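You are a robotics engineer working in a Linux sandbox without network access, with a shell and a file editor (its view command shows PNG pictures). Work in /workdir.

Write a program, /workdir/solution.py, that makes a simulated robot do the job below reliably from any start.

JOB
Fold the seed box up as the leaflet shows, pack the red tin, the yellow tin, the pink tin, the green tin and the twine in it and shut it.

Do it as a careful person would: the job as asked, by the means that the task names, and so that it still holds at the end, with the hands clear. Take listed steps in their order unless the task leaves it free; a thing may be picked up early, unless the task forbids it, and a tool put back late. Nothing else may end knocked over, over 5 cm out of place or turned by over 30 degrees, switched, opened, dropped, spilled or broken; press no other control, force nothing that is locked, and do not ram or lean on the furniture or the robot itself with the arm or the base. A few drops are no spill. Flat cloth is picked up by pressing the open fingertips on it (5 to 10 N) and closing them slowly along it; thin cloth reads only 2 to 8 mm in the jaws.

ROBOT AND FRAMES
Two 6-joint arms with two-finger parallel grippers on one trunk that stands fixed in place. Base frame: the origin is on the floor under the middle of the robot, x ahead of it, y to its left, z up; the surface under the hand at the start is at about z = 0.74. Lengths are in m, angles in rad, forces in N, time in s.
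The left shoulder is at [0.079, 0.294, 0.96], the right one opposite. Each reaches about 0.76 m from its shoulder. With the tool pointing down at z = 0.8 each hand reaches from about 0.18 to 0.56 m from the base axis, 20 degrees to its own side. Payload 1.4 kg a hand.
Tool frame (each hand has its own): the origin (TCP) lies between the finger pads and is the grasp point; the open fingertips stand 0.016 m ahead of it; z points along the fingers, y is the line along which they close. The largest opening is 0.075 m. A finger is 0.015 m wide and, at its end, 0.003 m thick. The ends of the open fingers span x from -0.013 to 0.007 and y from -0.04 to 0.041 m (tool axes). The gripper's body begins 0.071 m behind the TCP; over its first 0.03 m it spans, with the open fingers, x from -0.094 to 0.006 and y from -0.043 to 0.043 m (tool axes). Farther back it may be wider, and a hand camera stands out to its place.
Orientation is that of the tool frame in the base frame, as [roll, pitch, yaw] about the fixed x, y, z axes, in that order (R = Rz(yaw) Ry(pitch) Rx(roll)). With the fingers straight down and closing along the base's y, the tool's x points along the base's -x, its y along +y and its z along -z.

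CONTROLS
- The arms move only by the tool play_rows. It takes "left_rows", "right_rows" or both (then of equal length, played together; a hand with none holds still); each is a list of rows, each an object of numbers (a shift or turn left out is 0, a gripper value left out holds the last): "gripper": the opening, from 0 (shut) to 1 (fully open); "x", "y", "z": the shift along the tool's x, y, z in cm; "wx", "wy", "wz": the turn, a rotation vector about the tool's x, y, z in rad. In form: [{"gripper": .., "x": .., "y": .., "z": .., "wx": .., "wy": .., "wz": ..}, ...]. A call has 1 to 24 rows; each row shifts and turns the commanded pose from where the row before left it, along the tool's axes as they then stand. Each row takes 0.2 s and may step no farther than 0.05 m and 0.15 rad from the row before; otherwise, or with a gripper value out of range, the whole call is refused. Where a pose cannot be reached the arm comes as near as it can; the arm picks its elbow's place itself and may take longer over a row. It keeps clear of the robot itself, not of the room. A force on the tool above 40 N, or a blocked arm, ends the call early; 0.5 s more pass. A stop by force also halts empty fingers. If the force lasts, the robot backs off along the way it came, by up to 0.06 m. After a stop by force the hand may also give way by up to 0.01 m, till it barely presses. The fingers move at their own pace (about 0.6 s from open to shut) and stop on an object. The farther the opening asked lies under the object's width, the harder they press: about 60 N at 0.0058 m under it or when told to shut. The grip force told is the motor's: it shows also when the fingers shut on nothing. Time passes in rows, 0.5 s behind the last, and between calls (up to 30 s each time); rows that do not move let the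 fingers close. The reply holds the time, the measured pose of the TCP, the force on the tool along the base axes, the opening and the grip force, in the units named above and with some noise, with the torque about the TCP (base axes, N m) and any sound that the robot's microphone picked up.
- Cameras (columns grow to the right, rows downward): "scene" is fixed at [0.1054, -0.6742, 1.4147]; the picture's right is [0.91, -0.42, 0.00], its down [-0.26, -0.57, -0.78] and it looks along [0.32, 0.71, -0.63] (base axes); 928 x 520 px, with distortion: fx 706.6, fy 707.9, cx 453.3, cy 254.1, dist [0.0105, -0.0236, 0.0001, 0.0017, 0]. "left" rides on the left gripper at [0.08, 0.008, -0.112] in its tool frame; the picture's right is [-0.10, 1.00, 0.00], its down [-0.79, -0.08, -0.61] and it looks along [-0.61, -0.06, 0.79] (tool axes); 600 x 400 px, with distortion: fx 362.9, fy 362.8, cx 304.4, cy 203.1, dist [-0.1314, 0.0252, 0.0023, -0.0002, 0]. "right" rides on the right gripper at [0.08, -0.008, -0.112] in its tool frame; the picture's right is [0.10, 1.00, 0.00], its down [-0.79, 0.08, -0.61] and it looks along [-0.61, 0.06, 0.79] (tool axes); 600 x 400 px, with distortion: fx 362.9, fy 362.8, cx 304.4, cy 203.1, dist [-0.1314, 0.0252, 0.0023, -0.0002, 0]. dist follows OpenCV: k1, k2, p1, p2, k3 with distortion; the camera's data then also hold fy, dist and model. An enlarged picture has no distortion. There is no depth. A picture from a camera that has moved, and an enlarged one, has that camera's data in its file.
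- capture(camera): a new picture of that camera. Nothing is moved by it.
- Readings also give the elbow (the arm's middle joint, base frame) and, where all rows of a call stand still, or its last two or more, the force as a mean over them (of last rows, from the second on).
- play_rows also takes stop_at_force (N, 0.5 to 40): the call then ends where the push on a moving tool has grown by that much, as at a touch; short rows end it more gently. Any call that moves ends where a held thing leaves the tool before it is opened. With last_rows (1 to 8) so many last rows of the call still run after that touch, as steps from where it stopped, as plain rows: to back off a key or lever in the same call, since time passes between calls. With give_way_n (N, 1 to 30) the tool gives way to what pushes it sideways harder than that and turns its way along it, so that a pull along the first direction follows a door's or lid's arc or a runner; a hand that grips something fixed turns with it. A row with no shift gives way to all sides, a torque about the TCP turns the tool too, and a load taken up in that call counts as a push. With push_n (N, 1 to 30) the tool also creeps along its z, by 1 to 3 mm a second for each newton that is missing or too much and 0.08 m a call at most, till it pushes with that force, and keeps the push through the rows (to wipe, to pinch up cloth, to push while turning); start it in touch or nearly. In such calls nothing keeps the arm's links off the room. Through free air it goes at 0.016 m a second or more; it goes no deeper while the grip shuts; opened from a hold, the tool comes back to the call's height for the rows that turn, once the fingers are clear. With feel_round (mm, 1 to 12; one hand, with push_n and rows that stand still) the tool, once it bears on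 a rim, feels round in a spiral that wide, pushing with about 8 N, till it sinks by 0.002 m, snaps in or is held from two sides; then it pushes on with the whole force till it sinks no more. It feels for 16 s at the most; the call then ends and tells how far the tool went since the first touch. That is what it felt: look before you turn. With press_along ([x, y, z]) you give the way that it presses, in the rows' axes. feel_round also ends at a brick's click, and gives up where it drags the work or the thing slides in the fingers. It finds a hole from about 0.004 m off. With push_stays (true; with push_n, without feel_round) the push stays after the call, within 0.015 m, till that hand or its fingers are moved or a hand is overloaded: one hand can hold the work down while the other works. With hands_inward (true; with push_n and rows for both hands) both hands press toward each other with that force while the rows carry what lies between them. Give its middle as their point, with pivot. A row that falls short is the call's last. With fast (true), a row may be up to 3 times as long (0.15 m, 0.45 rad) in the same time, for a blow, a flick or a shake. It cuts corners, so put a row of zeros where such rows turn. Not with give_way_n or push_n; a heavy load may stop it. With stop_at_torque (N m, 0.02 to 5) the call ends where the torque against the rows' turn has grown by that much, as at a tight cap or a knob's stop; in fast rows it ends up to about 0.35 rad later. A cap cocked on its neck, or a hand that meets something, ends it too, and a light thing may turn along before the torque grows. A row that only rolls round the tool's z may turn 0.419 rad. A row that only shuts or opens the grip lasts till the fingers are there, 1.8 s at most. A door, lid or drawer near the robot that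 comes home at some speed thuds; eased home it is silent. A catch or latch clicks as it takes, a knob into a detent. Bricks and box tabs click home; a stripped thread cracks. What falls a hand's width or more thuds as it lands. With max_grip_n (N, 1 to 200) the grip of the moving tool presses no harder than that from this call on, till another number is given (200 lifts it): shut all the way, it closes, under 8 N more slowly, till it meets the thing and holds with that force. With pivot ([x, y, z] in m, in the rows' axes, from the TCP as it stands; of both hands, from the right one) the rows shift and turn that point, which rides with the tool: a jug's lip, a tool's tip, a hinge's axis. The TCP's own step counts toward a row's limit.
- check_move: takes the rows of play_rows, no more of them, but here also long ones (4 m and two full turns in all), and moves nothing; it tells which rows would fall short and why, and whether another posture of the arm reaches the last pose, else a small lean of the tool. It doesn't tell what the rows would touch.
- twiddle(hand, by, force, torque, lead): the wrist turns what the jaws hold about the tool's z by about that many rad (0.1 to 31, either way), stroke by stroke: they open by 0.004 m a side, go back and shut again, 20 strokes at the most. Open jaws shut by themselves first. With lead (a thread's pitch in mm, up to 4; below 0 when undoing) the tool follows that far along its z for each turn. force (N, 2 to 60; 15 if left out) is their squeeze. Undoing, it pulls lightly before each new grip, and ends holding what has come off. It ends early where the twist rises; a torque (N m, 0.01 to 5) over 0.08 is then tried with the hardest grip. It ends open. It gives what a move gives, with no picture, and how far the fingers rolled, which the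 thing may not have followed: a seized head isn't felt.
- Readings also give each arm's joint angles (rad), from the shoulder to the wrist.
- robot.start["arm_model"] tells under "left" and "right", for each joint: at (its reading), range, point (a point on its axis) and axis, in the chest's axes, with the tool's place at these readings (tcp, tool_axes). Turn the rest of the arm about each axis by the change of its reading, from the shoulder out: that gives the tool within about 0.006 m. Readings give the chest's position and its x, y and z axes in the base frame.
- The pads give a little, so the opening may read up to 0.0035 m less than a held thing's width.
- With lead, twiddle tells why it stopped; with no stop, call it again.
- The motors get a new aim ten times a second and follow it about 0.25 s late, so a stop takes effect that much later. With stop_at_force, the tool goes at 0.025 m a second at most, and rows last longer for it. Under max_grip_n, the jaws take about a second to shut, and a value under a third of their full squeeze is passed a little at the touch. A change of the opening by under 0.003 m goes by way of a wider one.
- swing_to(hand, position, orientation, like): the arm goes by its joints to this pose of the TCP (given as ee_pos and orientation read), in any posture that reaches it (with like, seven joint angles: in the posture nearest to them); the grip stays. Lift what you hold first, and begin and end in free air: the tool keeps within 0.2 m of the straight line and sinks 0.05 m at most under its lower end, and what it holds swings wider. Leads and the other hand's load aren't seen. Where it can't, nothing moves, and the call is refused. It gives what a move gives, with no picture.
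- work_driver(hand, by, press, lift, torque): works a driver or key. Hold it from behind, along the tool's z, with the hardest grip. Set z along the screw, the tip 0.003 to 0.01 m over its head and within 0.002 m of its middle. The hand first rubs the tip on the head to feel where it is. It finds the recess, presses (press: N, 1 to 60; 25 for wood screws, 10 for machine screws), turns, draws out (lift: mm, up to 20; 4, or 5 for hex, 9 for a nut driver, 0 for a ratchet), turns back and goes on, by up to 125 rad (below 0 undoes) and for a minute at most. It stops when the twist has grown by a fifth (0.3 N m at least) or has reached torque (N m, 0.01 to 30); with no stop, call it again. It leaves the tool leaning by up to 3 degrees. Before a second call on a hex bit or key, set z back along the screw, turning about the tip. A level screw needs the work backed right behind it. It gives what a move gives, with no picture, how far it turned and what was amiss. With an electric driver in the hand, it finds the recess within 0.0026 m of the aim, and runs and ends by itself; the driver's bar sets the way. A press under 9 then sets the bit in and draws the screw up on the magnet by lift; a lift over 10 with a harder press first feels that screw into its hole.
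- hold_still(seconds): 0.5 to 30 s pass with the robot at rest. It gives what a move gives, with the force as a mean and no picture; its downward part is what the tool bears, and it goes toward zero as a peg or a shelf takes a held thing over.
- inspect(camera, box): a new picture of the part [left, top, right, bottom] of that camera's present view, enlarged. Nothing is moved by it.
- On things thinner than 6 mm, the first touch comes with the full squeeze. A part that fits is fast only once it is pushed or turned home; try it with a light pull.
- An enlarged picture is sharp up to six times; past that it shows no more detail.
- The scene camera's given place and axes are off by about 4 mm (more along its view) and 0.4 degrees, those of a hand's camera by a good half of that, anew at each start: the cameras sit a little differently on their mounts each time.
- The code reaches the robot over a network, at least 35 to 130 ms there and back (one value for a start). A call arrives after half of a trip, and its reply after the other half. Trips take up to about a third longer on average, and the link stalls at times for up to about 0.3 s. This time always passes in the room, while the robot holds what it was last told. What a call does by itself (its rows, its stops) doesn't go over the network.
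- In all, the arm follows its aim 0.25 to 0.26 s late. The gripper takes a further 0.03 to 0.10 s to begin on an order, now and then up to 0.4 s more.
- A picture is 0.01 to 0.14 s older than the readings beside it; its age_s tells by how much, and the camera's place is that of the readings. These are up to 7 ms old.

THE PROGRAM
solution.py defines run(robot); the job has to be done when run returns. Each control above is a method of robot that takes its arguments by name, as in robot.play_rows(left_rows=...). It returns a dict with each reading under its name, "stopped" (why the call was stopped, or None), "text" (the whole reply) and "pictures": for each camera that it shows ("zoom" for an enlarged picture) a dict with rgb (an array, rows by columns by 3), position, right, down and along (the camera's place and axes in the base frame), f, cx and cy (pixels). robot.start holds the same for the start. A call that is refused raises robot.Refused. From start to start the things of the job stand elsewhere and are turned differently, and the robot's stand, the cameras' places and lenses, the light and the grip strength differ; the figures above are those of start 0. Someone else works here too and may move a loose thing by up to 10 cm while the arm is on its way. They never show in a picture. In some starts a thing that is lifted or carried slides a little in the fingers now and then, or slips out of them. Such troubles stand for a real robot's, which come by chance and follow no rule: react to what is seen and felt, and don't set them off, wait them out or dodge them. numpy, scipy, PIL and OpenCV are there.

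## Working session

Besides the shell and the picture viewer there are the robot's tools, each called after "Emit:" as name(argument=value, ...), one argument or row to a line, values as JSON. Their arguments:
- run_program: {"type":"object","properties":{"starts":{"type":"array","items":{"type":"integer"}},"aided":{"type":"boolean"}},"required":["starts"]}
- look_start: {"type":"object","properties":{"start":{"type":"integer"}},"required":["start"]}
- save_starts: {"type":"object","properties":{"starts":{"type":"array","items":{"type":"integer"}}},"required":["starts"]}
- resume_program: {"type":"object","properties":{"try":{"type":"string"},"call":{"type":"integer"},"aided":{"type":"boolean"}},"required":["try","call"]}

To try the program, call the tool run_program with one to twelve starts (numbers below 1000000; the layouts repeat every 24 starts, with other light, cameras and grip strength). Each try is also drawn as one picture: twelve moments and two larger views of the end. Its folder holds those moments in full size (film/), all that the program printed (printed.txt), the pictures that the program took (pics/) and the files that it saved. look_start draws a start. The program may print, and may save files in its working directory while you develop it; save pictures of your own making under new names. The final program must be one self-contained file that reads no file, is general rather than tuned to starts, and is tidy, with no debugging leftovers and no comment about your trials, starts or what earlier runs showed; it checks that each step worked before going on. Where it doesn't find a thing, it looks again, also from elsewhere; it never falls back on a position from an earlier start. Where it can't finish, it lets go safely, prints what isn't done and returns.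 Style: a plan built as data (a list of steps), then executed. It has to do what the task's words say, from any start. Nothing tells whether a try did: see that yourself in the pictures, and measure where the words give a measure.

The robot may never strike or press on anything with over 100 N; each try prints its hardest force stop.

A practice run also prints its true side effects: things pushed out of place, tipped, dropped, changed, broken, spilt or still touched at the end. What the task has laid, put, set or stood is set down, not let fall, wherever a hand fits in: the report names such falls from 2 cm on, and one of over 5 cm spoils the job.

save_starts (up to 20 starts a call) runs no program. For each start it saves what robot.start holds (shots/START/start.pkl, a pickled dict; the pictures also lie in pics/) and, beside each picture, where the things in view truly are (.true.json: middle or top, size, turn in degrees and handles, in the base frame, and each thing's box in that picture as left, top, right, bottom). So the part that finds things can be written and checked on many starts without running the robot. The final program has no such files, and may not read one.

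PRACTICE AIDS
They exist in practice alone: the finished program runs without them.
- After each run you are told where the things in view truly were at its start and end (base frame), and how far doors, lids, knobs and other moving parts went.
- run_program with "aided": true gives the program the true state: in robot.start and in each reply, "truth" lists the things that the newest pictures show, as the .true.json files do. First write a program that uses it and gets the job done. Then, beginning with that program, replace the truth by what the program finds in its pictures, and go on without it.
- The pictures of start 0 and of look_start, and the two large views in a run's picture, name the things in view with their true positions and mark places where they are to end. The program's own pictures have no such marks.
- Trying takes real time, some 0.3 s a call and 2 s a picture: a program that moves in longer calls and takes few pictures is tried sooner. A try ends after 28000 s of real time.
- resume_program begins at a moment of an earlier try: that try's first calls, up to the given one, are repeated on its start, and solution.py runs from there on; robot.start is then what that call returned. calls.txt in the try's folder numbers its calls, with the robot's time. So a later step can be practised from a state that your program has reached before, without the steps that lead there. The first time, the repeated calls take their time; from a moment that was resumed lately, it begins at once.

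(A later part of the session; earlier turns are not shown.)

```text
truly, at the start (base frame, m): seed box middle [0.305, -0.009, 0.742], turned 180.0 degrees; red tin middle [0.553, -0.126, 0.755], turned 143.0 degrees; seed box inside top [0.305, -0.011, 0.743], turned 180.0 degrees; yellow tin middle [0.561, -0.061, 0.755], turned 160.0 degrees; pink tin middle [0.569, 0.005, 0.755], turned 177.0 degrees; green tin middle [0.577, 0.07, 0.755], turned -166.0 degrees; twine middle [0.585, 0.136, 0.756], turned 83.0 degrees; seed box inner wall middle [0.305, 0.15, 0.742], turned to 0.0 degrees (shut 90.0, open 0.0); seed box lid middle [0.305, -0.209, 0.742], turned to 0.5 degrees (shut 90.0, open 0.0); seed box left lid wing middle [0.416, -0.212, 0.742], turned to -0.0 degrees (shut 90.0, open 0.0); seed box back wall middle [0.305, -0.112, 0.742], turned to 0.0 degrees (shut 90.0, open 0.0); seed box wall top middle [0.305, 0.122, 0.742], turned to 0.0 degrees (shut 90.0, open 0.0); seed box left back ear middle [0.427, -0.111, 0.742], turned to 0.1 degrees (shut 90.0, open 0.0); seed box front wall middle [0.305, 0.093, 0.742], turned to -0.0 degrees (shut 90.0, open 0.0); seed box left front ear middle [0.427, 0.093, 0.742], turned to -0.0 degrees (shut 90.0, open 0.0); seed box lid flap middle [0.305, -0.301, 0.743], turned to 0.1 degrees (shut 90.0, open 0.0)
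truly, at the end (base frame, m): seed box middle [0.386, 0.06, 0.741], turned 177.0 degrees; hand towel middle [0.343, -0.359, 0.76]; red sock middle [0.264, -0.569, 0.767]; red sock middle [0.397, -0.565, 0.765]; dark wooden tray middle [0.328, -0.565, 0.76], turned -90.0 degrees; green t-shirt middle [0.562, 0.339, 0.779]; folded grey t-shirt middle [0.623, -0.535, 0.771], turned -89.0 degrees; seed box right front ear middle [0.323, 0.137, 0.767], turned to 89.6 degrees (shut 90.0, open 0.0); seed box wall top middle [0.39, 0.133, 0.793], turned to 86.6 degrees (shut 90.0, open 0.0); folded blue t-shirt middle [0.633, -0.531, 0.75], turned -91.0 degrees; seed box front wall middle [0.39, 0.136, 0.767], turned to 89.4 degrees (shut 90.0, open 0.0); seed box inner wall middle [0.39, 0.129, 0.768], turned to 92.6 degrees (shut 90.0, open 0.0); seed box lid flap middle [0.39, 0.125, 0.767], turned to 85.6 degrees (shut 90.0, open 0.0)
truly, parts that move: seed box inner wall turns from 90 (shut) to 0 (open) degrees: 0 at the start, 0 to 122.7 on the way, 92.6 at the end; seed box lid turns from 90 (shut) to 0 (open) degrees: 0.5 at the start, -0.1 to 94.2 on the way, 94.2 at the end; seed box left lid wing turns from 90 (shut) to 0 (open) degrees: -0 at the start, -0 to 155.4 on the way, 92.6 at the end; seed box back wall turns from 90 (shut) to 0 (open) degrees: 0 at the start, -1 to 90.5 on the way, 87.7 at the end; seed box wall top turns from 90 (shut) to 0 (open) degrees: 0 at the start, -1.2 to 88.3 on the way, 86.6 at the end; seed box left back ear turns from 90 (shut) to 0 (open) degrees: 0.1 at the start, -0 to 150.6 on the way, 89.6 at the end; seed box front wall turns from 90 (shut) to 0 (open) degrees: -0 at the start, -3 to 93 on the way, 89.4 at the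 end; seed box left front ear turns from 90 (shut) to 0 (open) degrees: -0 at the start, -0 to 152.1 on the way, 89.6 at the end

start 52: the program ran to its end; ended at 1933 s after 943 calls; force stops 2, the hardest at 46 N; side effects: none; picture: runs/067_start52/film.png
truly, at the start (base frame, m): seed box middle [0.357, 0.262, 0.741], turned -179.0 degrees; red tin middle [0.573, 0.266, 0.755], turned -26.0 degrees; seed box inside top [0.358, 0.26, 0.743], turned -179.0 degrees; yellow tin middle [0.578, 0.2, 0.755], turned -9.0 degrees; pink tin middle [0.583, 0.134, 0.755], turned 8.0 degrees; green tin middle [0.588, 0.068, 0.755], turned 25.0 degrees; twine middle [0.593, 0.003, 0.756], turned -86.0 degrees; red sock middle [0.264, -0.369, 0.767]; dark wooden tray middle [0.328, -0.365, 0.76], turned -90.0 degrees; red sock middle [0.397, -0.365, 0.765]; seed box right side middle [0.235, 0.259, 0.741], turned to 0.0 degrees (shut 90.0, open 0.0); seed box right front ear middle [0.233, 0.361, 0.741], turned to -0.0 degrees (shut 90.0, open 0.0); seed box front wall middle [0.355, 0.364, 0.741], turned to -0.0 degrees (shut 90.0, open 0.0); seed box wall top middle [0.354, 0.393, 0.741], turned to -0.0 degrees (shut 90.0, open 0.0); hand towel middle [0.34, -0.166, 0.76]; seed box inner wall middle [0.353, 0.422, 0.741], turned to -0.0 degrees (shut 90.0, open 0.0)
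truly, at the end (base frame, m): seed box middle [0.375, 0.241, 0.741], turned 179.0 degrees; red sock middle [0.264, -0.369, 0.767]; dark wooden tray middle [0.328, -0.365, 0.76], turned -90.0 degrees; red sock middle [0.397, -0.365, 0.765]; seed box wall top middle [0.376, 0.315, 0.793], turned to 88.1 degrees (shut 90.0, open 0.0); seed box right front ear middle [0.309, 0.315, 0.767], turned to 89.6 degrees (shut 90.0, open 0.0); seed box front wall middle [0.376, 0.318, 0.767], turned to 89.4 degrees (shut 90.0, open 0.0); seed box inner wall middle [0.376, 0.311, 0.768], turned to 91.1 degrees (shut 90.0, open 0.0); seed box lid flap middle [0.376, 0.306, 0.769], turned to 86.2 degrees (shut 90.0, open 0.0); seed box right lid wing middle [0.287, 0.238, 0.772], turned to 102.1 degrees (shut 90.0, open 0.0); seed box right side middle [0.279, 0.242, 0.767], turned to 89.5 degrees (shut 90.0, open 0.0); seed box lid middle [0.375, 0.234, 0.791], turned to 93.4 degrees (shut 90.0, open 0.0); hand towel middle [0.34, -0.166, 0.76]; green t-shirt middle [0.562, 0.539, 0.779]; seed box left lid wing middle [0.463, 0.236, 0.772], turned to 101.5 degrees (shut 90.0, open 0.0); seed box left side middle [0.472, 0.24, 0.767], turned to 89.5 degrees (shut 90.0, open 0.0)
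truly, parts that move: seed box right side turns from 90 (shut) to 0 (open) degrees: 0 at the start, 0 to 137.4 on the way, 89.5 at the end; seed box right front ear turns from 90 (shut) to 0 (open) degrees: -0 at the start, -4 to 151.1 on the way, 89.6 at the end; seed box front wall turns from 90 (shut) to 0 (open) degrees: -0 at the start, -4.2 to 91.8 on the way, 89.4 at the end; seed box wall top turns from 90 (shut) to 0 (open) degrees: -0 at the start, -0.2 to 90 on the way, 88.1 at the end; seed box inner wall turns from 90 (shut) to 0 (open) degrees: -0 at the start, -0 to 122.6 on the way, 91.1 at the end; seed box right lid wing turns from 90 (shut) to 0 (open) degrees: 0 at the start, 0 to 172 on the way, 102.1 at the end; seed box right back ear turns from 90 (shut) to 0 (open) degrees: 0 at the start, -4.1 to 150.9 on the way, 89.5 at the end; seed box lid turns from 90 (shut) to 0 (open) degrees: 0 at the start, -0.2 to 93.4 on the way, 93.4 at the end

start 53: the program ran to its end; ended at 1889 s after 832 calls; force stops 0; side effects: none; picture: runs/067_start53/film.png
truly, at the start (base frame, m): seed box middle [0.358, 0.067, 0.741], turned 172.0 degrees; red tin middle [0.574, -0.141, 0.755], turned 143.0 degrees; seed box inside top [0.357, 0.065, 0.743], turned 172.0 degrees; yellow tin middle [0.582, -0.076, 0.755], turned 160.0 degrees; pink tin middle [0.59, -0.01, 0.755], turned 177.0 degrees; green tin middle [0.598, 0.055, 0.755], turned -166.0 degrees; twine middle [0.606, 0.121, 0.756], turned 83.0 degrees; seed box front wall middle [0.371, 0.168, 0.741], turned to -0.0 degrees (shut 90.0, open 0.0); seed box right front ear middle [0.25, 0.185, 0.741], turned to -0.0 degrees (shut 90.0, open 0.0); seed box lid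 middle [0.331, -0.13, 0.741], turned to 0.0 degrees (shut 90.0, open 0.0); seed box right side middle [0.237, 0.083, 0.741], turned to 0.0 degrees (shut 90.0, open 0.0); seed box wall top middle [0.375, 0.197, 0.741], turned to -0.0 degrees (shut 90.0, open 0.0); seed box inner wall middle [0.379, 0.225, 0.741], turned to -0.0 degrees (shut 90.0, open 0.0); seed box right lid wing middle [0.22, -0.119, 0.741], turned to 0.0 degrees (shut 90.0, open 0.0); seed box lid flap middle [0.319, -0.222, 0.741], turned to 0.0 degrees (shut 90.0, open 0.0); seed box back wall middle [0.344, -0.034, 0.741], turned to -0.0 degrees (shut 90.0, open 0.0)
truly, at the end (base frame, m): seed box middle [0.383, 0.088, 0.741], turned -180.0 degrees; red sock middle [0.314, -0.519, 0.767]; dark wooden tray middle [0.378, -0.515, 0.76], turned -90.0 degrees; hand towel middle [0.39, -0.316, 0.76]; red sock middle [0.447, -0.515, 0.765]; seed box wall top middle [0.382, 0.162, 0.793], turned to 88.2 degrees (shut 90.0, open 0.0); seed box right front ear middle [0.315, 0.161, 0.767], turned to 89.6 degrees (shut 90.0, open 0.0); seed box front wall middle [0.382, 0.165, 0.767], turned to 89.4 degrees (shut 90.0, open 0.0); green t-shirt middle [0.61, 0.39, 0.779]; seed box inner wall middle [0.382, 0.158, 0.768], turned to 91.1 degrees (shut 90.0, open 0.0); seed box lid flap middle [0.382, 0.153, 0.767], turned to 85.7 degrees (shut 90.0, open 0.0); seed box left front ear middle [0.449, 0.162, 0.767], turned to 89.6 degrees (shut 90.0, open 0.0); folded grey t-shirt middle [0.673, -0.484, 0.771], turned -89.0 degrees
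truly, parts that move: seed box front wall turns from 90 (shut) to 0 (open) degrees: -0 at the start, -0.2 to 92.1 on the way, 89.4 at the end; seed box right front ear turns from 90 (shut) to 0 (open) degrees: -0 at the start, -28.2 to 151.8 on the way, 89.6 at the end; seed box lid turns from 90 (shut) to 0 (open) degrees: 0 at the start, -0.8 to 93.9 on the way, 93.9 at the end; seed box right side turns from 90 (shut) to 0 (open) degrees: 0 at the start, 0 to 137.5 on the way, 89.5 at the end; seed box wall top turns from 90 (shut) to 0 (open) degrees: -0 at the start, -0 to 90 on the way, 88.2 at the end; seed box inner wall turns from 90 (shut) to 0 (open) degrees: -0 at the start, -0.3 to 122.4 on the way, 91.1 at the end; seed box right lid wing turns from 90 (shut) to 0 (open) degrees: 0 at the start, 0 to 172 on the way, 102 at the end; seed box lid flap turns from 90 (shut) to 0 (open) degrees: 0 at the start, -1.8 to 112.5 on the way, 85.7 at the end

start 54: the program ran to its end; ended at 1929 s after 918 calls; force stops 1, the hardest at 45 N; side effects: none; picture: runs/067_start54/film.png
truly, at the start (base frame, m): seed box middle [0.344, 0.137, 0.741], turned 157.0 degrees; red tin middle [0.546, -0.117, 0.755], turned 145.0 degrees; seed box inside top [0.343, 0.136, 0.743], turned 157.0 degrees; yellow tin middle [0.552, -0.052, 0.755], turned 162.0 degrees; pink tin middle [0.557, 0.014, 0.755], turned 179.0 degrees; green tin middle [0.563, 0.08, 0.755], turned -164.0 degrees; twine middle [0.569, 0.146, 0.756], turned 85.0 degrees; red sock middle [0.397, -0.465, 0.765]; red sock middle [0.264, -0.469, 0.767]; dark wooden tray middle [0.328, -0.465, 0.76], turned -90.0 degrees; seed box front wall middle [0.385, 0.231, 0.741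], turned to -0.0 degrees (shut 90.0, open 0.0); seed box wall top middle [0.396, 0.258, 0.741], turned to -0.0 degrees (shut 90.0, open 0.0); seed box right front ear middle [0.273, 0.28, 0.741], turned to -0.0 degrees (shut 90.0, open 0.0); seed box inner wall middle [0.407, 0.284, 0.741], turned to -0.0 degrees (shut 90.0, open 0.0); seed box right side middle [0.232, 0.186, 0.741], turned to 0.0 degrees (shut 90.0, open 0.0); seed box left front ear middle [0.497, 0.183, 0.741], turned to -0.0 degrees (shut 90.0, open 0.0)
truly, at the end (base frame, m): seed box middle [0.382, 0.143, 0.741], turned 179.0 degrees; red sock middle [0.264, -0.469, 0.767]; red sock middle [0.397, -0.465, 0.765]; dark wooden tray middle [0.328, -0.465, 0.76], turned -90.0 degrees; hand towel middle [0.34, -0.266, 0.76]; seed box wall top middle [0.383, 0.217, 0.793], turned to 87.0 degrees (shut 90.0, open 0.0); seed box right front ear middle [0.316, 0.218, 0.767], turned to 89.6 degrees (shut 90.0, open 0.0); green t-shirt middle [0.56, 0.44, 0.779]; seed box front wall middle [0.383, 0.22, 0.767], turned to 89.4 degrees (shut 90.0, open 0.0); seed box inner wall middle [0.383, 0.213, 0.768], turned to 92.1 degrees (shut 90.0, open 0.0); seed box lid flap middle [0.383, 0.208, 0.766], turned to 85.3 degrees (shut 90.0, open 0.0); seed box left front ear middle [0.45, 0.215, 0.767], turned to 89.6 degrees (shut 90.0, open 0.0); folded grey t-shirt middle [0.623, -0.435, 0.771], turned -89.0 degrees; seed box right side middle [0.285, 0.145, 0.767], turned to 89.6 degrees (shut 90.0, open 0.0); seed box right lid wing middle [0.294, 0.14, 0.771], turned to 102.7 degrees (shut 90.0, open 0.0); folded blue t-shirt middle [0.633, -0.431, 0.75], turned -91.0 degrees
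truly, parts that move: seed box front wall turns from 90 (shut) to 0 (open) degrees: -0 at the start, -0.5 to 91.4 on the way, 89.4 at the end; seed box wall top turns from 90 (shut) to 0 (open) degrees: -0 at the start, -0 to 89.4 on the way, 87 at the end; seed box right front ear turns from 90 (shut) to 0 (open) degrees: -0 at the start, -1.5 to 151.3 on the way, 89.6 at the end; seed box inner wall turns from 90 (shut) to 0 (open) degrees: -0 at the start, -0 to 123.9 on the way, 92.1 at the end; seed box right side turns from 90 (shut) to 0 (open) degrees: 0 at the start, 0 to 135.5 on the way, 89.6 at the end; seed box left front ear turns from 90 (shut) to 0 (open) degrees: -0 at the start, -11 to 152.2 on the way, 89.6 at the end; seed box back wall turns from 90 (shut) to 0 (open) degrees: -0 at the start, -0.8 to 90.5 on the way, 87.7 at the end; seed box right back ear turns from 90 (shut) to 0 (open) degrees: 0 at the start, -1.5 to 151.4 on the way, 89.6 at the end

start 55: the program ran to its end; ended at 1421 s after 706 calls; force stops 0; side effects: none; picture: runs/067_start55/film.png
truly, at the start (base frame, m): seed box middle [0.295, 0.017, 0.741], turned 156.0 degrees; red tin middle [0.604, -0.138, 0.755], turned 153.0 degrees; seed box inside top [0.294, 0.016, 0.743], turned 156.0 degrees; yellow tin middle [0.601, -0.072, 0.755], turned 170.0 degrees; pink tin middle [0.598, -0.006, 0.755], turned -173.0 degrees; green tin middle [0.595, 0.06, 0.755], turned -156.0 degrees; twine middle [0.592, 0.125, 0.756], turned 93.0 degrees; red sock middle [0.264, -0.569, 0.767]; hand towel middle [0.34, -0.367, 0.76]; seed box wall top middle [0.348, 0.137, 0.741], turned to -0.0 degrees (shut 90.0, open 0.0); seed box front wall middle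 [0.336, 0.111, 0.741], turned to -0.0 degrees (shut 90.0, open 0.0); seed box inner wall middle [0.36, 0.163, 0.741], turned to -0.0 degrees (shut 90.0, open 0.0); dark wooden tray middle [0.328, -0.565, 0.76], turned -90.0 degrees; seed box right front ear middle [0.225, 0.16, 0.741], turned to -0.0 degrees (shut 90.0, open 0.0); red sock middle [0.397, -0.565, 0.765]; seed box right side middle [0.183, 0.067, 0.741], turned to -0.0 degrees (shut 90.0, open 0.0)
truly, at the end (base frame, m): seed box middle [0.384, 0.082, 0.741], turned -179.0 degrees; hand towel middle [0.34, -0.366, 0.76]; red sock middle [0.264, -0.569, 0.767]; red sock middle [0.397, -0.565, 0.765]; dark wooden tray middle [0.328, -0.565, 0.76], turned -90.0 degrees; green t-shirt middle [0.56, 0.34, 0.779]; seed box wall top middle [0.383, 0.155, 0.793], turned to 87.9 degrees (shut 90.0, open 0.0); seed box right front ear middle [0.316, 0.154, 0.767], turned to 89.6 degrees (shut 90.0, open 0.0); folded grey t-shirt middle [0.623, -0.535, 0.771], turned -89.0 degrees; seed box front wall middle [0.383, 0.158, 0.767], turned to 89.4 degrees (shut 90.0, open 0.0); seed box inner wall middle [0.383, 0.151, 0.768], turned to 91.3 degrees (shut 90.0, open 0.0); seed box lid flap middle [0.383, 0.147, 0.768], turned to 86.0 degrees (shut 90.0, open 0.0); folded blue t-shirt middle [0.633, -0.531, 0.75], turned -91.0 degrees
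truly, parts that move: seed box wall top turns from 90 (shut) to 0 (open) degrees: -0 at the start, -0.5 to 90 on the way, 87.9 at the end; seed box front wall turns from 90 (shut) to 0 (open) degrees: -0 at the start, -2.1 to 92.5 on the way, 89.4 at the end; seed box inner wall turns from 90 (shut) to 0 (open) degrees: -0 at the start, -0 to 122.9 on the way, 91.3 at the end; seed box right front ear turns from 90 (shut) to 0 (open) degrees: -0 at the start, -4.2 to 151 on the way, 89.6 at the end; seed box right side turns from 90 (shut) to 0 (open) degrees: -0 at the start, -0 to 137.5 on the way, 89.5 at the end; seed box left front ear turns from 90 (shut) to 0 (open) degrees: -0 at the start, -0 to 151.5 on the way, 89.6 at the end; seed box left lid wing turns from 90 (shut) to 0 (open) degrees: 0 at the start, 0 to 172 on the way, 102 at the end; seed box lid flap turns from 90 (shut) to 0 (open) degrees: 0 at the start, -2.8 to 112.2 on the way, 86 at the end

start 56: the program ran to its end; ended at 1720 s after 750 calls; force stops 0; side effects: none; picture: runs/067_start56/film.png
truly, at the start (base frame, m): seed box middle [0.339, 0.122, 0.741], turned -162.0 degrees; red tin middle [0.652, 0.096, 0.755], turned -32.0 degrees; seed box inside top [0.339, 0.12, 0.743], turned -162.0 degrees; yellow tin middle [0.649, 0.03, 0.755], turned -15.0 degrees; pink tin middle [0.647, -0.036, 0.755], turned 2.0 degrees; green tin middle [0.644, -0.102, 0.755], turned 19.0 degrees; twine middle [0.642, -0.168, 0.756], turned -92.0 degrees; seed box right lid wing middle [0.297, -0.106, 0.741], turned to 0.0 degrees (shut 90.0, open 0.0); seed box lid middle [0.402, -0.067, 0.741], turned to 0.0 degrees (shut 90.0, open 0.0); seed box right back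 ear middle [0.255, -0.013, 0.741], turned to 0.0 degrees (shut 90.0, open 0.0); seed box lid flap middle [0.431, -0.155, 0.741], turned to 0.0 degrees (shut 90.0, open 0.0); seed box front wall middle [0.306, 0.219, 0.741], turned to -0.0 degrees (shut 90.0, open 0.0); seed box back wall middle [0.371, 0.025, 0.741], turned to -0.0 degrees (shut 90.0, open 0.0); seed box right side middle [0.223, 0.083, 0.741], turned to -0.0 degrees (shut 90.0, open 0.0); seed box wall top middle [0.297, 0.246, 0.741], turned to -0.0 degrees (shut 90.0, open 0.0); seed box right front ear middle [0.191, 0.18, 0.741], turned to -0.0 degrees (shut 90.0, open 0.0)
truly, at the end (base frame, m): red sock middle [0.314, -0.519, 0.767]; dark wooden tray middle [0.378, -0.515, 0.76], turned -90.0 degrees; hand towel middle [0.39, -0.317, 0.76]; red sock middle [0.447, -0.515, 0.765]; seed box wall top middle [0.378, 0.236, 0.793], turned to 82.9 degrees (shut 90.0, open 0.0); seed box front wall middle [0.378, 0.24, 0.767], turned to 89.5 degrees (shut 90.0, open 0.0); seed box inner wall middle [0.378, 0.233, 0.768], turned to 96.3 degrees (shut 90.0, open 0.0); seed box lid flap middle [0.379, 0.228, 0.769], turned to 86.3 degrees (shut 90.0, open 0.0); seed box left front ear middle [0.446, 0.239, 0.767], turned to 89.6 degrees (shut 90.0, open 0.0); seed box right side middle [0.284, 0.159, 0.767], turned to 89.4 degrees (shut 90.0, open 0.0); seed box right lid wing middle [0.293, 0.155, 0.772], turned to 101.9 degrees (shut 90.0, open 0.0); seed box lid middle [0.381, 0.156, 0.791], turned to 93.4 degrees (shut 90.0, open 0.0); green t-shirt middle [0.61, 0.39, 0.779]; seed box left lid wing middle [0.47, 0.162, 0.772], turned to 98.9 degrees (shut 90.0, open 0.0); seed box left side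 middle [0.478, 0.167, 0.767], turned to 89.4 degrees (shut 90.0, open 0.0); folded grey t-shirt middle [0.673, -0.485, 0.771], turned -89.0 degrees
truly, parts that move: seed box right lid wing turns from 90 (shut) to 0 (open) degrees: 0 at the start, 0 to 171.2 on the way, 101.9 at the end; seed box lid turns from 90 (shut) to 0 (open) degrees: 0 at the start, -0.6 to 93.4 on the way, 93.4 at the end; seed box right back ear turns from 90 (shut) to 0 (open) degrees: 0 at the start, -4.5 to 151 on the way, 89.4 at the end; seed box lid flap turns from 90 (shut) to 0 (open) degrees: 0 at the start, -0.5 to 112 on the way, 86.3 at the end; seed box front wall turns from 90 (shut) to 0 (open) degrees: -0 at the start, -0.2 to 92.5 on the way, 89.5 at the end; seed box back wall turns from 90 (shut) to 0 (open) degrees: -0 at the start, -0.8 to 90.6 on the way, 87.6 at the end; seed box right side turns from 90 (shut) to 0 (open) degrees: -0 at the start, -0 to 137.7 on the way, 89.4 at the end; seed box wall top turns from 90 (shut) to 0 (open) degrees: -0 at the start, -0.8 to 84.4 on the way, 82.9 at the end

start 57: the program did not end by itself; ended at 1112 s after 558 calls; force stops 0; side effects: swap box is still touched; picture: runs/067_start57/film.png
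truly, at the start (base frame, m): seed box middle [0.298, 0.263, 0.741], turned 177.0 degrees; red tin middle [0.622, 0.008, 0.755], turned 147.0 degrees; seed box inside top [0.298, 0.261, 0.743], turned 177.0 degrees; yellow tin middle [0.625, 0.073, 0.755], turned 164.0 degrees; pink tin middle [0.629, 0.139, 0.755], turned -179.0 degrees; green tin middle [0.633, 0.205, 0.755], turned -162.0 degrees; twine middle [0.637, 0.271, 0.756], turned 87.0 degrees; red sock middle [0.264, -0.369, 0.767]; dark wooden tray middle [0.328, -0.365, 0.76], turned -90.0 degrees; red sock middle [0.397, -0.365, 0.765]; seed box front wall middle [0.303, 0.365, 0.741], turned to -0.0 degrees (shut 90.0, open 0.0); seed box wall top middle [0.305, 0.394, 0.741], turned to -0.0 degrees (shut 90.0, open 0.0); seed box left front ear middle [0.425, 0.359, 0.741], turned to -0.0 degrees (shut 90.0, open 0.0); seed box left side middle [0.42, 0.257, 0.741], turned to 0.0 degrees (shut 90.0, open 0.0); seed box inner wall middle [0.306, 0.422, 0.741], turned to -0.0 degrees (shut 90.0, open 0.0); hand towel middle [0.34, -0.167, 0.76]
truly, at the end (base frame, m): seed box middle [0.401, 0.248, 0.741], turned 173.0 degrees; red tin middle [0.622, 0.008, 0.755], turned 147.0 degrees; seed box inside top [0.401, 0.246, 0.743], turned 173.0 degrees; yellow tin middle [0.625, 0.073, 0.755], turned 164.0 degrees; pink tin middle [0.629, 0.139, 0.755], turned -179.0 degrees; green tin middle [0.633, 0.205, 0.755], turned -162.0 degrees; twine middle [0.637, 0.271, 0.756], turned 87.0 degrees; seed box back wall middle [0.388, 0.146, 0.741], turned to 0.1 degrees (shut 90.0, open 0.0); seed box left back ear middle [0.46, 0.166, 0.767], turned to 87.9 degrees (shut 90.0, open 0.0); seed box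 right back ear middle [0.324, 0.182, 0.767], turned to 87.8 degrees (shut 90.0, open 0.0); seed box left side middle [0.497, 0.236, 0.767], turned to 89.1 degrees (shut 90.0, open 0.0); seed box right lid wing middle [0.29, 0.059, 0.765], turned to 103.2 degrees (shut 90.0, open 0.0); seed box right side middle [0.305, 0.26, 0.767], turned to 89.1 degrees (shut 90.0, open 0.0); seed box inner wall middle [0.409, 0.317, 0.768], turned to 91.2 degrees (shut 90.0, open 0.0); seed box front wall middle [0.41, 0.324, 0.767], turned to 89.4 degrees (shut 90.0, open 0.0); seed box wall top middle [0.41, 0.321, 0.793], turned to 88.0 degrees (shut 90.0, open 0.0)
truly, parts that move: seed box front wall turns from 90 (shut) to 0 (open) degrees: -0 at the start, -2.1 to 92.5 on the way, 89.4 at the end; seed box wall top turns from 90 (shut) to 0 (open) degrees: -0 at the start, -0.4 to 89.1 on the way, 88 at the end; seed box left front ear turns from 90 (shut) to 0 (open) degrees: -0 at the start, -2.3 to 147.9 on the way, 89.6 at the end; seed box left side turns from 90 (shut) to 0 (open) degrees: 0 at the start, 0 to 136.2 on the way, 89.1 at the end; seed box inner wall turns from 90 (shut) to 0 (open) degrees: -0 at the start, -0.2 to 121.9 on the way, 91.2 at the end; seed box lid turns from 90 (shut) to 0 (open) degrees: 0 at the start, -0.1 to 20.8 on the way, 20.8 at the end; seed box back wall turns from 90 (shut) to 0 (open) degrees: -0 at the start, -1.1 to 14.3 on the way, 0.1 at the end; seed box left lid wing turns from 90 (shut) to 0 (open) degrees: 0 at the start, 0 to 172 on the way, 102.6 at the end

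start 58: the program ran to its end; ended at 2334 s after 1083 calls; force stops 2, the hardest at 40 N; side effects: none; picture: runs/067_start58/film.png
truly, at the start (base frame, m): seed box middle [0.392, 0.126, 0.741], turned 161.0 degrees; red tin middle [0.635, 0.097, 0.755], turned -31.0 degrees; seed box inside top [0.391, 0.125, 0.743], turned 161.0 degrees; yellow tin middle [0.634, 0.031, 0.755], turned -14.0 degrees; pink tin middle [0.633, -0.035, 0.755], turned 3.0 degrees; green tin middle [0.633, -0.101, 0.755], turned 20.0 degrees; twine middle [0.632, -0.167, 0.756], turned -91.0 degrees; seed box right side middle [0.277, 0.167, 0.741], turned to 0.0 degrees (shut 90.0, open 0.0); seed box right back ear middle [0.243, 0.071, 0.741], turned to 0.0 degrees (shut 90.0, open 0.0); red sock middle [0.314, -0.469, 0.767]; seed box back wall middle [0.358, 0.03, 0.741], turned to -0.0 degrees (shut 90.0, open 0.0); seed box right front ear middle [0.311, 0.263, 0.741], turned to -0.0 degrees (shut 90.0, open 0.0); seed box front wall middle [0.426, 0.223, 0.741], turned to -0.0 degrees (shut 90.0, open 0.0); dark wooden tray middle [0.378, -0.465, 0.76], turned -90.0 degrees; seed box wall top middle [0.435, 0.25, 0.741], turned to -0.0 degrees (shut 90.0, open 0.0); seed box right lid wing middle [0.22, -0.028, 0.741], turned to 0.0 degrees (shut 90.0, open 0.0)
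truly, at the end (base frame, m): seed box middle [0.385, 0.154, 0.741], turned -179.0 degrees; red sock middle [0.314, -0.469, 0.767]; dark wooden tray middle [0.378, -0.465, 0.76], turned -90.0 degrees; red sock middle [0.447, -0.465, 0.765]; hand towel middle [0.39, -0.266, 0.76]; seed box wall top middle [0.385, 0.227, 0.793], turned to 87.2 degrees (shut 90.0, open 0.0); seed box right front ear middle [0.317, 0.226, 0.767], turned to 89.6 degrees (shut 90.0, open 0.0); seed box front wall middle [0.385, 0.231, 0.767], turned to 89.4 degrees (shut 90.0, open 0.0); seed box inner wall middle [0.385, 0.223, 0.768], turned to 92.0 degrees (shut 90.0, open 0.0); seed box lid flap middle [0.385, 0.219, 0.768], turned to 86.1 degrees (shut 90.0, open 0.0); seed box right side middle [0.289, 0.153, 0.767], turned to 89.5 degrees (shut 90.0, open 0.0); seed box right lid wing middle [0.297, 0.149, 0.772], turned to 101.7 degrees (shut 90.0, open 0.0); green t-shirt middle [0.61, 0.44, 0.779]; seed box lid middle [0.385, 0.147, 0.791], turned to 93.6 degrees (shut 90.0, open 0.0); folded grey t-shirt middle [0.673, -0.434, 0.771], turned -89.0 degrees
truly, parts that move: seed box right side turns from 90 (shut) to 0 (open) degrees: 0 at the start, 0 to 139.3 on the way, 89.5 at the end; seed box right back ear turns from 90 (shut) to 0 (open) degrees: 0 at the start, -6.8 to 150.8 on the way, 89.5 at the end; seed box back wall turns from 90 (shut) to 0 (open) degrees: -0 at the start, -1.8 to 90.5 on the way, 87.7 at the end; seed box right front ear turns from 90 (shut) to 0 (open) degrees: -0 at the start, -6.7 to 150.8 on the way, 89.6 at the end; seed box front wall turns from 90 (shut) to 0 (open) degrees: -0 at the start, -0.1 to 91.7 on the way, 89.4 at the end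; seed box wall top turns from 90 (shut) to 0 (open) degrees: -0 at the start, -0 to 90.3 on the way, 87.2 at the end; seed box right lid wing turns from 90 (shut) to 0 (open) degrees: 0 at the start, 0 to 171.6 on the way, 101.7 at the end; seed box lid turns from 90 (shut) to 0 (open) degrees: 0 at the start, -0.1 to 93.6 on the way, 93.6 at the end

start 59: the program ran to its end; ended at 1454 s after 680 calls; force stops 0; side effects: none; picture: runs/067_start59/film.png
truly, at the start (base frame, m): seed box middle [0.331, 0.062, 0.741], turned 150.0 degrees; red tin middle [0.638, 0.037, 0.755], turned -47.0 degrees; seed box inside top [0.33, 0.06, 0.743], turned 150.0 degrees; yellow tin middle [0.619, -0.026, 0.755], turned -30.0 degrees; pink tin middle [0.6, -0.089, 0.755], turned -13.0 degrees; green tin middle [0.581, -0.152, 0.755], turned 4.0 degrees; twine middle [0.561, -0.215, 0.756], turned -107.0 degrees; seed box left lid wing middle [0.326, -0.169, 0.741], turned to 0.0 degrees (shut 90.0, open 0.0); seed box left back ear middle [0.385, -0.087, 0.741], turned to 0.0 degrees (shut 90.0, open 0.0); seed box front wall middle [0.382, 0.15, 0.741], turned to -0.0 degrees (shut 90.0, open 0.0); seed box lid middle [0.231, -0.111, 0.741], turned to -0.0 degrees (shut 90.0, open 0.0); seed box right side middle [0.225, 0.123, 0.741], turned to 0.0 degrees (shut 90.0, open 0.0); hand towel middle [0.34, -0.367, 0.76]; seed box wall top middle [0.396, 0.175, 0.741], turned to -0.0 degrees (shut 90.0, open 0.0); seed box lid flap middle [0.184, -0.191, 0.741], turned to 0.0 degrees (shut 90.0, open 0.0); seed box right front ear middle [0.276, 0.212, 0.741], turned to -0.0 degrees (shut 90.0, open 0.0)
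truly, at the end (base frame, m): seed box middle [0.376, 0.077, 0.741], turned -180.0 degrees; hand towel middle [0.34, -0.367, 0.76]; red sock middle [0.264, -0.569, 0.767]; red sock middle [0.397, -0.565, 0.765]; dark wooden tray middle [0.328, -0.565, 0.76], turned -90.0 degrees; green t-shirt middle [0.553, 0.365, 0.779]; seed box wall top middle [0.376, 0.151, 0.793], turned to 86.6 degrees (shut 90.0, open 0.0); seed box right front ear middle [0.309, 0.151, 0.767], turned to 89.6 degrees (shut 90.0, open 0.0); folded grey t-shirt middle [0.623, -0.535, 0.771], turned -89.0 degrees; seed box front wall middle [0.376, 0.154, 0.767], turned to 89.4 degrees (shut 90.0, open 0.0); seed box inner wall middle [0.376, 0.147, 0.768], turned to 92.6 degrees (shut 90.0, open 0.0); folded blue t-shirt middle [0.633, -0.531, 0.75], turned -91.0 degrees; seed box lid flap middle [0.376, 0.143, 0.766], turned to 85.4 degrees (shut 90.0, open 0.0)
truly, parts that move: seed box left lid wing turns from 90 (shut) to 0 (open) degrees: 0 at the start, 0 to 172 on the way, 102.1 at the end; seed box left back ear turns from 90 (shut) to 0 (open) degrees: 0 at the start, -5.4 to 150.6 on the way, 89.6 at the end; seed box front wall turns from 90 (shut) to 0 (open) degrees: -0 at the start, -3.7 to 92.4 on the way, 89.4 at the end; seed box lid turns from 90 (shut) to 0 (open) degrees: -0 at the start, -0.8 to 94.3 on the way, 94.3 at the end; seed box right side turns from 90 (shut) to 0 (open) degrees: 0 at the start, 0 to 136.5 on the way, 89.6 at the end; seed box wall top turns from 90 (shut) to 0 (open) degrees: -0 at the start, -0.9 to 89.5 on the way, 86.6 at the end; seed box lid flap turns from 90 (shut) to 0 (open) degrees: 0 at the start, -2.2 to 113.2 on the way, 85.4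 at the end; seed box right front ear turns from 90 (shut) to 0 (open) degrees: -0 at the start, -2.8 to 152 on the way, 89.6 at the end
```

```bash
cd /workdir; for s in 49 57; do echo "#### $s"; tail -5 runs/067_start$s/log.txt | cut -c1-160; cat runs/067_start$s/printed.txt | tail -8 | cut -c1-300; tail -2 runs/067_start$s/calls.txt | cut -c1-200; ls -la --time-style=full-iso runs/067_start$s/log.txt runs/067_start$s/v000.pkl runs/067_start$s/film.png; done; df -h /workdir | tail -1; du -sh runs; for s in 48 50 51 52 53 54 55 56 58 59; do echo $s $(stat -c %y runs/067_start$s/v000.pkl | cut -c12-19) $(stat -c %y runs/067_start$s/log.txt | cut -c12-19) $(du -sh runs/067_start$s | cut -f1); done
```

```text
#### 49
[1062] R 26 -309 11 e 1 3 2 w75.2/0 n 0 2 -1 | flap=18
[1066] R 28 -261 130 e 3 2 -2 w48.3/1 n -1 1 2 | flap=26 back=20 lid=14
[1067] R 28 -225 169 e 3 2 1 w34.5/1 n -1 1 0 | back=32
[1073] R 26 -300 134 e 1 1 3 w74.5/0 n 0 0 -1 | back=8 flap=18
  view 0  share 0.93 score 111 lead 15 doubt 5.6 {'back': 7, 'lid': 1}
548 1081.3 s play_rows
549 1081.3 s capture
-rw-r--r-- 1 agent agent 1576842 1970-01-01 00:00:00.000000000 +0000 runs/067_start49/film.png
-rw-r--r-- 1 agent agent   18758 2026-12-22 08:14:53.068113134 +0000 runs/067_start49/log.txt
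-rw-r--r-- 1 agent agent  964819 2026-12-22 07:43:01.847846251 +0000 runs/067_start49/v000.pkl
#### 57
[1092] R -3 -311 -2 e -3 4 -1 w75.0/1 n 1 6 -5 | 
[1096] R -2 -277 120 e -2 1 -7 w75.0/2 n 0 3 2 | flap=3 back=14 lid=21
[1098] R 4 -234 163 e 4 12 -4 w58.9/0 n -1 0 2 | back=0
[1103] R 3 -306 120 e 3 1 -3 w74.1/0 n -1 0 2 | flap=1
  view 0  share 0.91 score 106 lead 18 doubt 5.1 {'back': -2, 'lid': 7}
557 1112.3 s play_rows
558 1112.4 s capture
-rw-r--r-- 1 agent agent 1480008 1970-01-01 00:00:00.000000000 +0000 runs/067_start57/film.png
-rw-r--r-- 1 agent agent   19774 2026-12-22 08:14:45.080112848 +0000 runs/067_start57/log.txt
-rw-r--r-- 1 agent agent  964819 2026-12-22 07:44:09.821550779 +0000 runs/067_start57/v000.pkl
/dev/vda        252G   24G   58G  29% /
22G	runs
48 07:44:35 08:25:13 337M
50 07:40:26 08:23:30 343M
51 07:44:50 08:28:36 347M
52 07:40:21 08:29:07 376M
53 07:43:03 08:31:29 368M
54 07:39:57 08:29:16 374M
55 07:40:19 08:20:20 337M
56 07:43:08 08:29:15 356M
58 07:42:04 08:36:52 400M
59 07:44:43 08:25:20 332M
```

```bash
cd /workdir; W=150 dev/sm 067 48 49 50 51 52 53 54 55 56 57 58 59 | sed -E 's/\[<[0-9]+ in //; s/>, <[0-9]+ in / /g; s/>\]//; s/stopped in row [0-9]+//' | grep -v "^$"
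```

```text
## 48: 0:103 1:90 2:32 3:83 4:46 5:48 6:47 7:47 8:114 9:61 10:108 11:25 12:81 13:1 14:126 15:29 16:65 17:52 18:41 19:41 20:204 DONE
## 49: 0:98 1:75 2:28 3:94 4:46 5:46 6:49 7:55 8:102 9:68 
   (10) wing raise_panel bend  (right hand): the arm was blocked (hand on something outside) | box 3
10:170 11:28 12:80 13:2 
## 50: 0:102 1:83 2:30 3:88 4:50 5:52 6:46 7:48 8:110 9:56 10:150 11:28 12:144 13:2 14:172 15:34 16:28 17:29 18:38 19:50 20:206 DONE
## 51: 0:108 1:78 2:26 3:90 4:54 5:44 6:51 7:50 8:138 9:65 
   (10) wing raise_panel lift_edge  (right hand): the force on the tool passed its limit at 40 N (th
10:168 11:28 12:102 13:2 14:256 15:47 16:42 17:40 18:45 19:36 20:146 DONE
## 52: 0:101 
   (1) side raise_panel look the box has shifted | 
   (1) side raise_panel the far side does not come up | 
   (1) side raise_panel lift_edge the box has shifted | 
   (1) side raise_panel lift_edge  (left hand): the force on the tool passed its limit at 46 N (the
1:568 2:27 3:95 4:46 5:47 6:49 7:47 8:111 9:58 10:84 11:28 12:78 13:1 14:248 15:45 16:36 17:38 18:36 19:39 20:143 DONE
## 53: 0:107 1:92 2:36 
   (3) side raise_panel look the box has shifted | 
3:239 4:48 5:51 
   (6) ear arrange the hands cannot get at the box where it lies | 
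   (6) ear arrange the hands cannot get at the box where it lies | 
6:138 7:50 8:185 9:60 10:99 11:29 12:130 13:3 14:265 15:44 16:37 17:46 18:38 19:40 20:145 DONE
## 54: 0:96 1:86 2:33 3:89 4:46 5:53 6:49 7:45 8:112 
   (9) roll seat move  (left hand): the force on the tool passed its limit at 45 N (the readings ar
9:156 10:96 11:27 
   (12) wing raise_panel look the box has shifted | 
   (12) wing raise_panel look the box has shifted | 
12:399 13:25 14:261 15:43 16:38 17:36 18:46 19:37 20:148 DONE
## 55: 0:102 1:92 2:30 3:84 4:48 5:47 6:51 7:48 8:111 9:59 10:134 11:29 12:87 13:2 14:174 15:33 16:30 17:38 18:30 19:27 20:157 DONE
## 56: 0:108 
   (1) side raise_panel look the box has shifted | 
1:144 2:1 3:91 4:48 5:46 
   (6) ear arrange the hands cannot get at the box where it lies | 
   (6) ear arrange the hands cannot get at the box where it lies | 
6:139 7:50 8:115 9:85 10:105 11:2 12:88 13:2 14:236 15:54 16:43 17:87 18:46 19:70 20:153 DONE
## 57: 0:106 1:85 2:33 
   (3) side raise_panel look the box has shifted | 
3:178 4:48 5:46 6:50 7:49 
   (8) front get_at pin  (right hand): the arm was blocked (hand on something outside) | 
8:145 9:58 10:95 11:31 12:146 13:2 
## 58: 0:104 1:146 2:30 3:126 4:45 5:47 6:47 7:44 8:111 9:64 
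   (10) wing raise_panel lift_edge  (right hand): the force on the tool passed its limit at 40 N (th
   (10) wing raise_panel lift_edge  (left hand): the force on the tool passed its limit at 40 N (the
10:310 11:28 
   (12) wing raise_panel the far wing does not come up | 
12:494 13:3 14:206 15:41 
   (16) pack carry accept the box has shifted | 
16:128 
   (17) pack carry accept the box has shifted | 
17:96 18:54 19:58 20:145 DONE
## 59: 0:100 1:77 2:29 3:84 4:46 5:47 6:52 7:51 8:112 9:66 10:96 11:27 12:80 13:2 14:164 15:42 16:51 17:45 18:57 19:40 20:178 DONE
```

```bash
cd /workdir; sed -n '/^class Tracker/,$p' dev/track.py
```

```text
class Tracker:
    """Fits the box's place and fold angles to pictures."""

    def __init__(self, world, unsure):
        self.box, self.expected = world.box, np.array([world.fold[n] for n in NAMES])
        self.angles, self.unsure = self.expected.copy(), [k for k, n in enumerate(NAMES) if n in unsure]
        self.steady = ~CARRIES[self.unsure].any(0)
        self.spread = np.r_[0.03, 0.03, np.radians([10] + [25 if n in unsure else 1.5 for n in NAMES[1:]])]
        self.goods = {name: apply(world.box, place) for name, place in world.packed.items()}
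        self.views, self.open = [], False

    def add(self, view):
        if NAMES.index('lid') in self.unsure:
            self.open |= any(spot(view, name, foot, 0.06) for name, foot in self.goods.items() if 'tin' in name)
        view.free = view.free & uncovered(view, [([foot + 0.011 * UP], [0.024]) for foot in self.goods.values()])
        view.maps = edge_maps(view)
        view.evidence, view.given = evidence(view), view.T
        self.views.append(view)

    def corners(self, box, angles):
        """The panels and places of the corners that matter: the floor's and those of the unsure panels."""
        frames, panels = stacked_frames(box, angles[None])[0], [0] + self.unsure
        places = [apply(frames[k], np.pad(PANELS[NAMES[k]][3], ((0, 0), (0, 1)))) for k in panels]
        return frames, np.repeat(panels, list(map(len, places))), np.concatenate(places)

    def information(self, view):
        rims = Rims(view, self.box, self.angles[None]).keep(view)
        J, C = (slope * rims.weight[:, None] / 3 for slope in rims.slopes(view))
        return J.T @ J - J.T @ C @ np.linalg.solve(C.T @ C + np.diag(CAMERA_SPREAD ** -2), C.T @ J)

    def doubts(self, outlooks):
        """How far (m) a corner might still be off after one more picture, for each of these outlooks (None: no more)."""
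        known = sum(map(self.information, self.views), np.diag(self.spread ** -2))
        M = motions(*self.corners(self.box, self.angles))
        spreads = [np.linalg.inv(known if view is None else known + self.information(view)) for view in outlooks]
        return np.array([np.sqrt(np.einsum('nki,kl,nli->n', M, spread, M, optimize=True).max()) for spread in spreads])

    def search_place(self, box, reach, turn, step, count):
        """The places within reach (m) and turn (rad) of this one where the steady panels fit best."""
        shifts, turns = np.arange(-reach, reach + step / 2, step), np.arange(-turn, turn + 1e-6, step / 0.12)
        grid = np.stack(np.meshgrid(shifts, shifts, indexing='ij'), -1).reshape(-1, 1, 2)
        scores = np.zeros((len(turns), len(grid)))
        for view, (n, angle) in product(self.views, enumerate(turns)):
            rims = Rims(view, moved(box, (0, 0, angle)), self.angles[None], self.steady).keep(view, reach > 0.03)
            scores[n] += look_up(view.evidence, view.project(rims.place + grid @ box[:3, :2].T), rims.map) @ rims.weight
        scores = scores.reshape(len(turns), len(shifts), -1) - 2 * np.linalg.norm(grid, axis=2).reshape(len(shifts), -1) / reach
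        peaks = np.argwhere(scores == ndi.maximum_filter(scores, 5))
        return [moved(box, (shifts[i], shifts[j], turns[n])) for n, i, j in peaks[np.argsort(-scores[tuple(peaks.T)])[:count]]]

    def odds(self, angles, spread):
        """What speaks against fold angles: that they are not the expected ones, or that the lid would hide a tin that shows."""
        shut = angles[..., NAMES.index('back')] + angles[..., NAMES.index('lid')] > 160
        return 0.5 * np.sum(((angles - self.expected) / spread) ** 2, -1) + 500 * shut * self.open

    def score(self, box, angles, chosen, solid):
        total = -self.odds(angles, 25)
        for view in self.views:
            rims = Rims(view, box, angles, chosen, solid)
            total += np.sum(look_up(view.evidence, rims.pixel, rims.map) * rims.weight, 1)
        return total

    def search_angles(self, box):
        """The sets of unsure angles that fit best, and some that are far from those; found crease by crease from the floor outward."""
        found = self.angles[None]
        for n, k in enumerate(self.unsure):
            solid = ~CARRIES[self.unsure[n + 1:]].any(0)
            values = np.arange(-1, 121, 0.7 if NAMES[k] == 'lid' else 1.5)
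            trials = np.repeat(found, len(values), 0)
            trials[:, k] = np.tile(values, len(found))
            ranked, found = trials[np.argsort(-self.score(box, trials, solid & ~self.steady, solid))], []
            for apart in (2,) * 6 + (9,) * 8 if n + 1 < len(self.unsure) else (6, 6, 6, 6, 30):
                others = ranked[cdist(ranked, found, 'chebyshev').min(1) > apart] if found else ranked
                found += list(others[:1])
            found = np.array(found)
        return [self.angles, *found] if self.unsure else found

    def refine(self, box, angles):
        """Draws the rims onto the nearest edges; the fit's share is that of the rims that then lie on an edge."""
        count, offsets = len(self.spread), np.arange(-14, 15) / 2
        prior = np.r_[self.spread, np.tile(CAMERA_SPREAD, len(self.views))] ** -2
        x = np.r_[0, 0, 0, np.radians(angles - self.expected)[1:], np.zeros(6 * len(self.views))]
        for reach in (3, 2.5, 2, 1.5, 1.2, 1.0):
            information, pull, fitting, shown = np.diag(prior), -prior * x, 0, 5
            for n, view in enumerate(self.views):
                own = slice(count + 6 * n, count + 6 * n + 6)
                view.T = nudged(view.given, x[own])
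                rims = Rims(view, moved(box, x[:3]), self.expected[None] + np.degrees(np.r_[0, x[3:count]])).keep(view)
                if len(rims.place):
                    pixels = view.project(rims.place[:, None] + np.outer(rims.range / view.f[0], offsets)[..., None] * rims.across[:, None])
                    strips = ndi.map_coordinates(view.maps, [rims.map[:, None] + 0 * offsets, pixels[..., 1], pixels[..., 0]], order=1)
                    miss, height = nearest_peaks(offsets, strips / (1 + strips), 1.5 * reach)
                    J = np.zeros((len(miss), len(x)))
                    J[:, :count], J[:, own] = rims.slopes(view)
                    weight = rims.weight * np.clip(2 * height - 0.5, 0, 1) / (1 + (miss / reach) ** 2) / 2.0 ** 2
                    information, pull = information + J.T @ (J * weight[:, None]), pull + J.T @ (weight * miss)
                    fitting, shown = fitting + rims.weight @ ((np.abs(miss) < 1.5) & (height > 0.4)), shown + rims.weight.sum()
            x = x + np.linalg.solve(information, pull)
        box, angles = moved(box, x[:3]), self.expected + np.degrees(np.r_[0, x[3:count]])
        score = fitting - 2.2 * (shown - 5 - fitting) - self.odds(angles, 15)
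        for view in self.views:
            view.T = view.given
        return Fit(score, fitting / shown, box, angles)

    def fit(self, wide):
        """The best fit, and by how much its score leads that of any fit that differs from it."""
        if wide:
            places = [self.search_place(box, 0.006, 0.04, 0.0015, 1)[0] for box in self.search_place(self.box, 0.12, 0.45, 0.004, 4)]
        else:
            places = self.search_place(self.box, 0.018, 0.1, 0.0015, 2)
        best, *others = sorted((self.refine(box, angles) for box in places for angles in self.search_angles(box)), key=lambda fit: -fit.score)
        corners = self.corners(best.box, best.angles)[2]
        rivals = [fit.score for fit in others if np.linalg.norm(self.corners(fit.box, fit.angles)[2] - corners, axis=1).max() > 0.005]
        return best, best.score - max(rivals, default=0)
```

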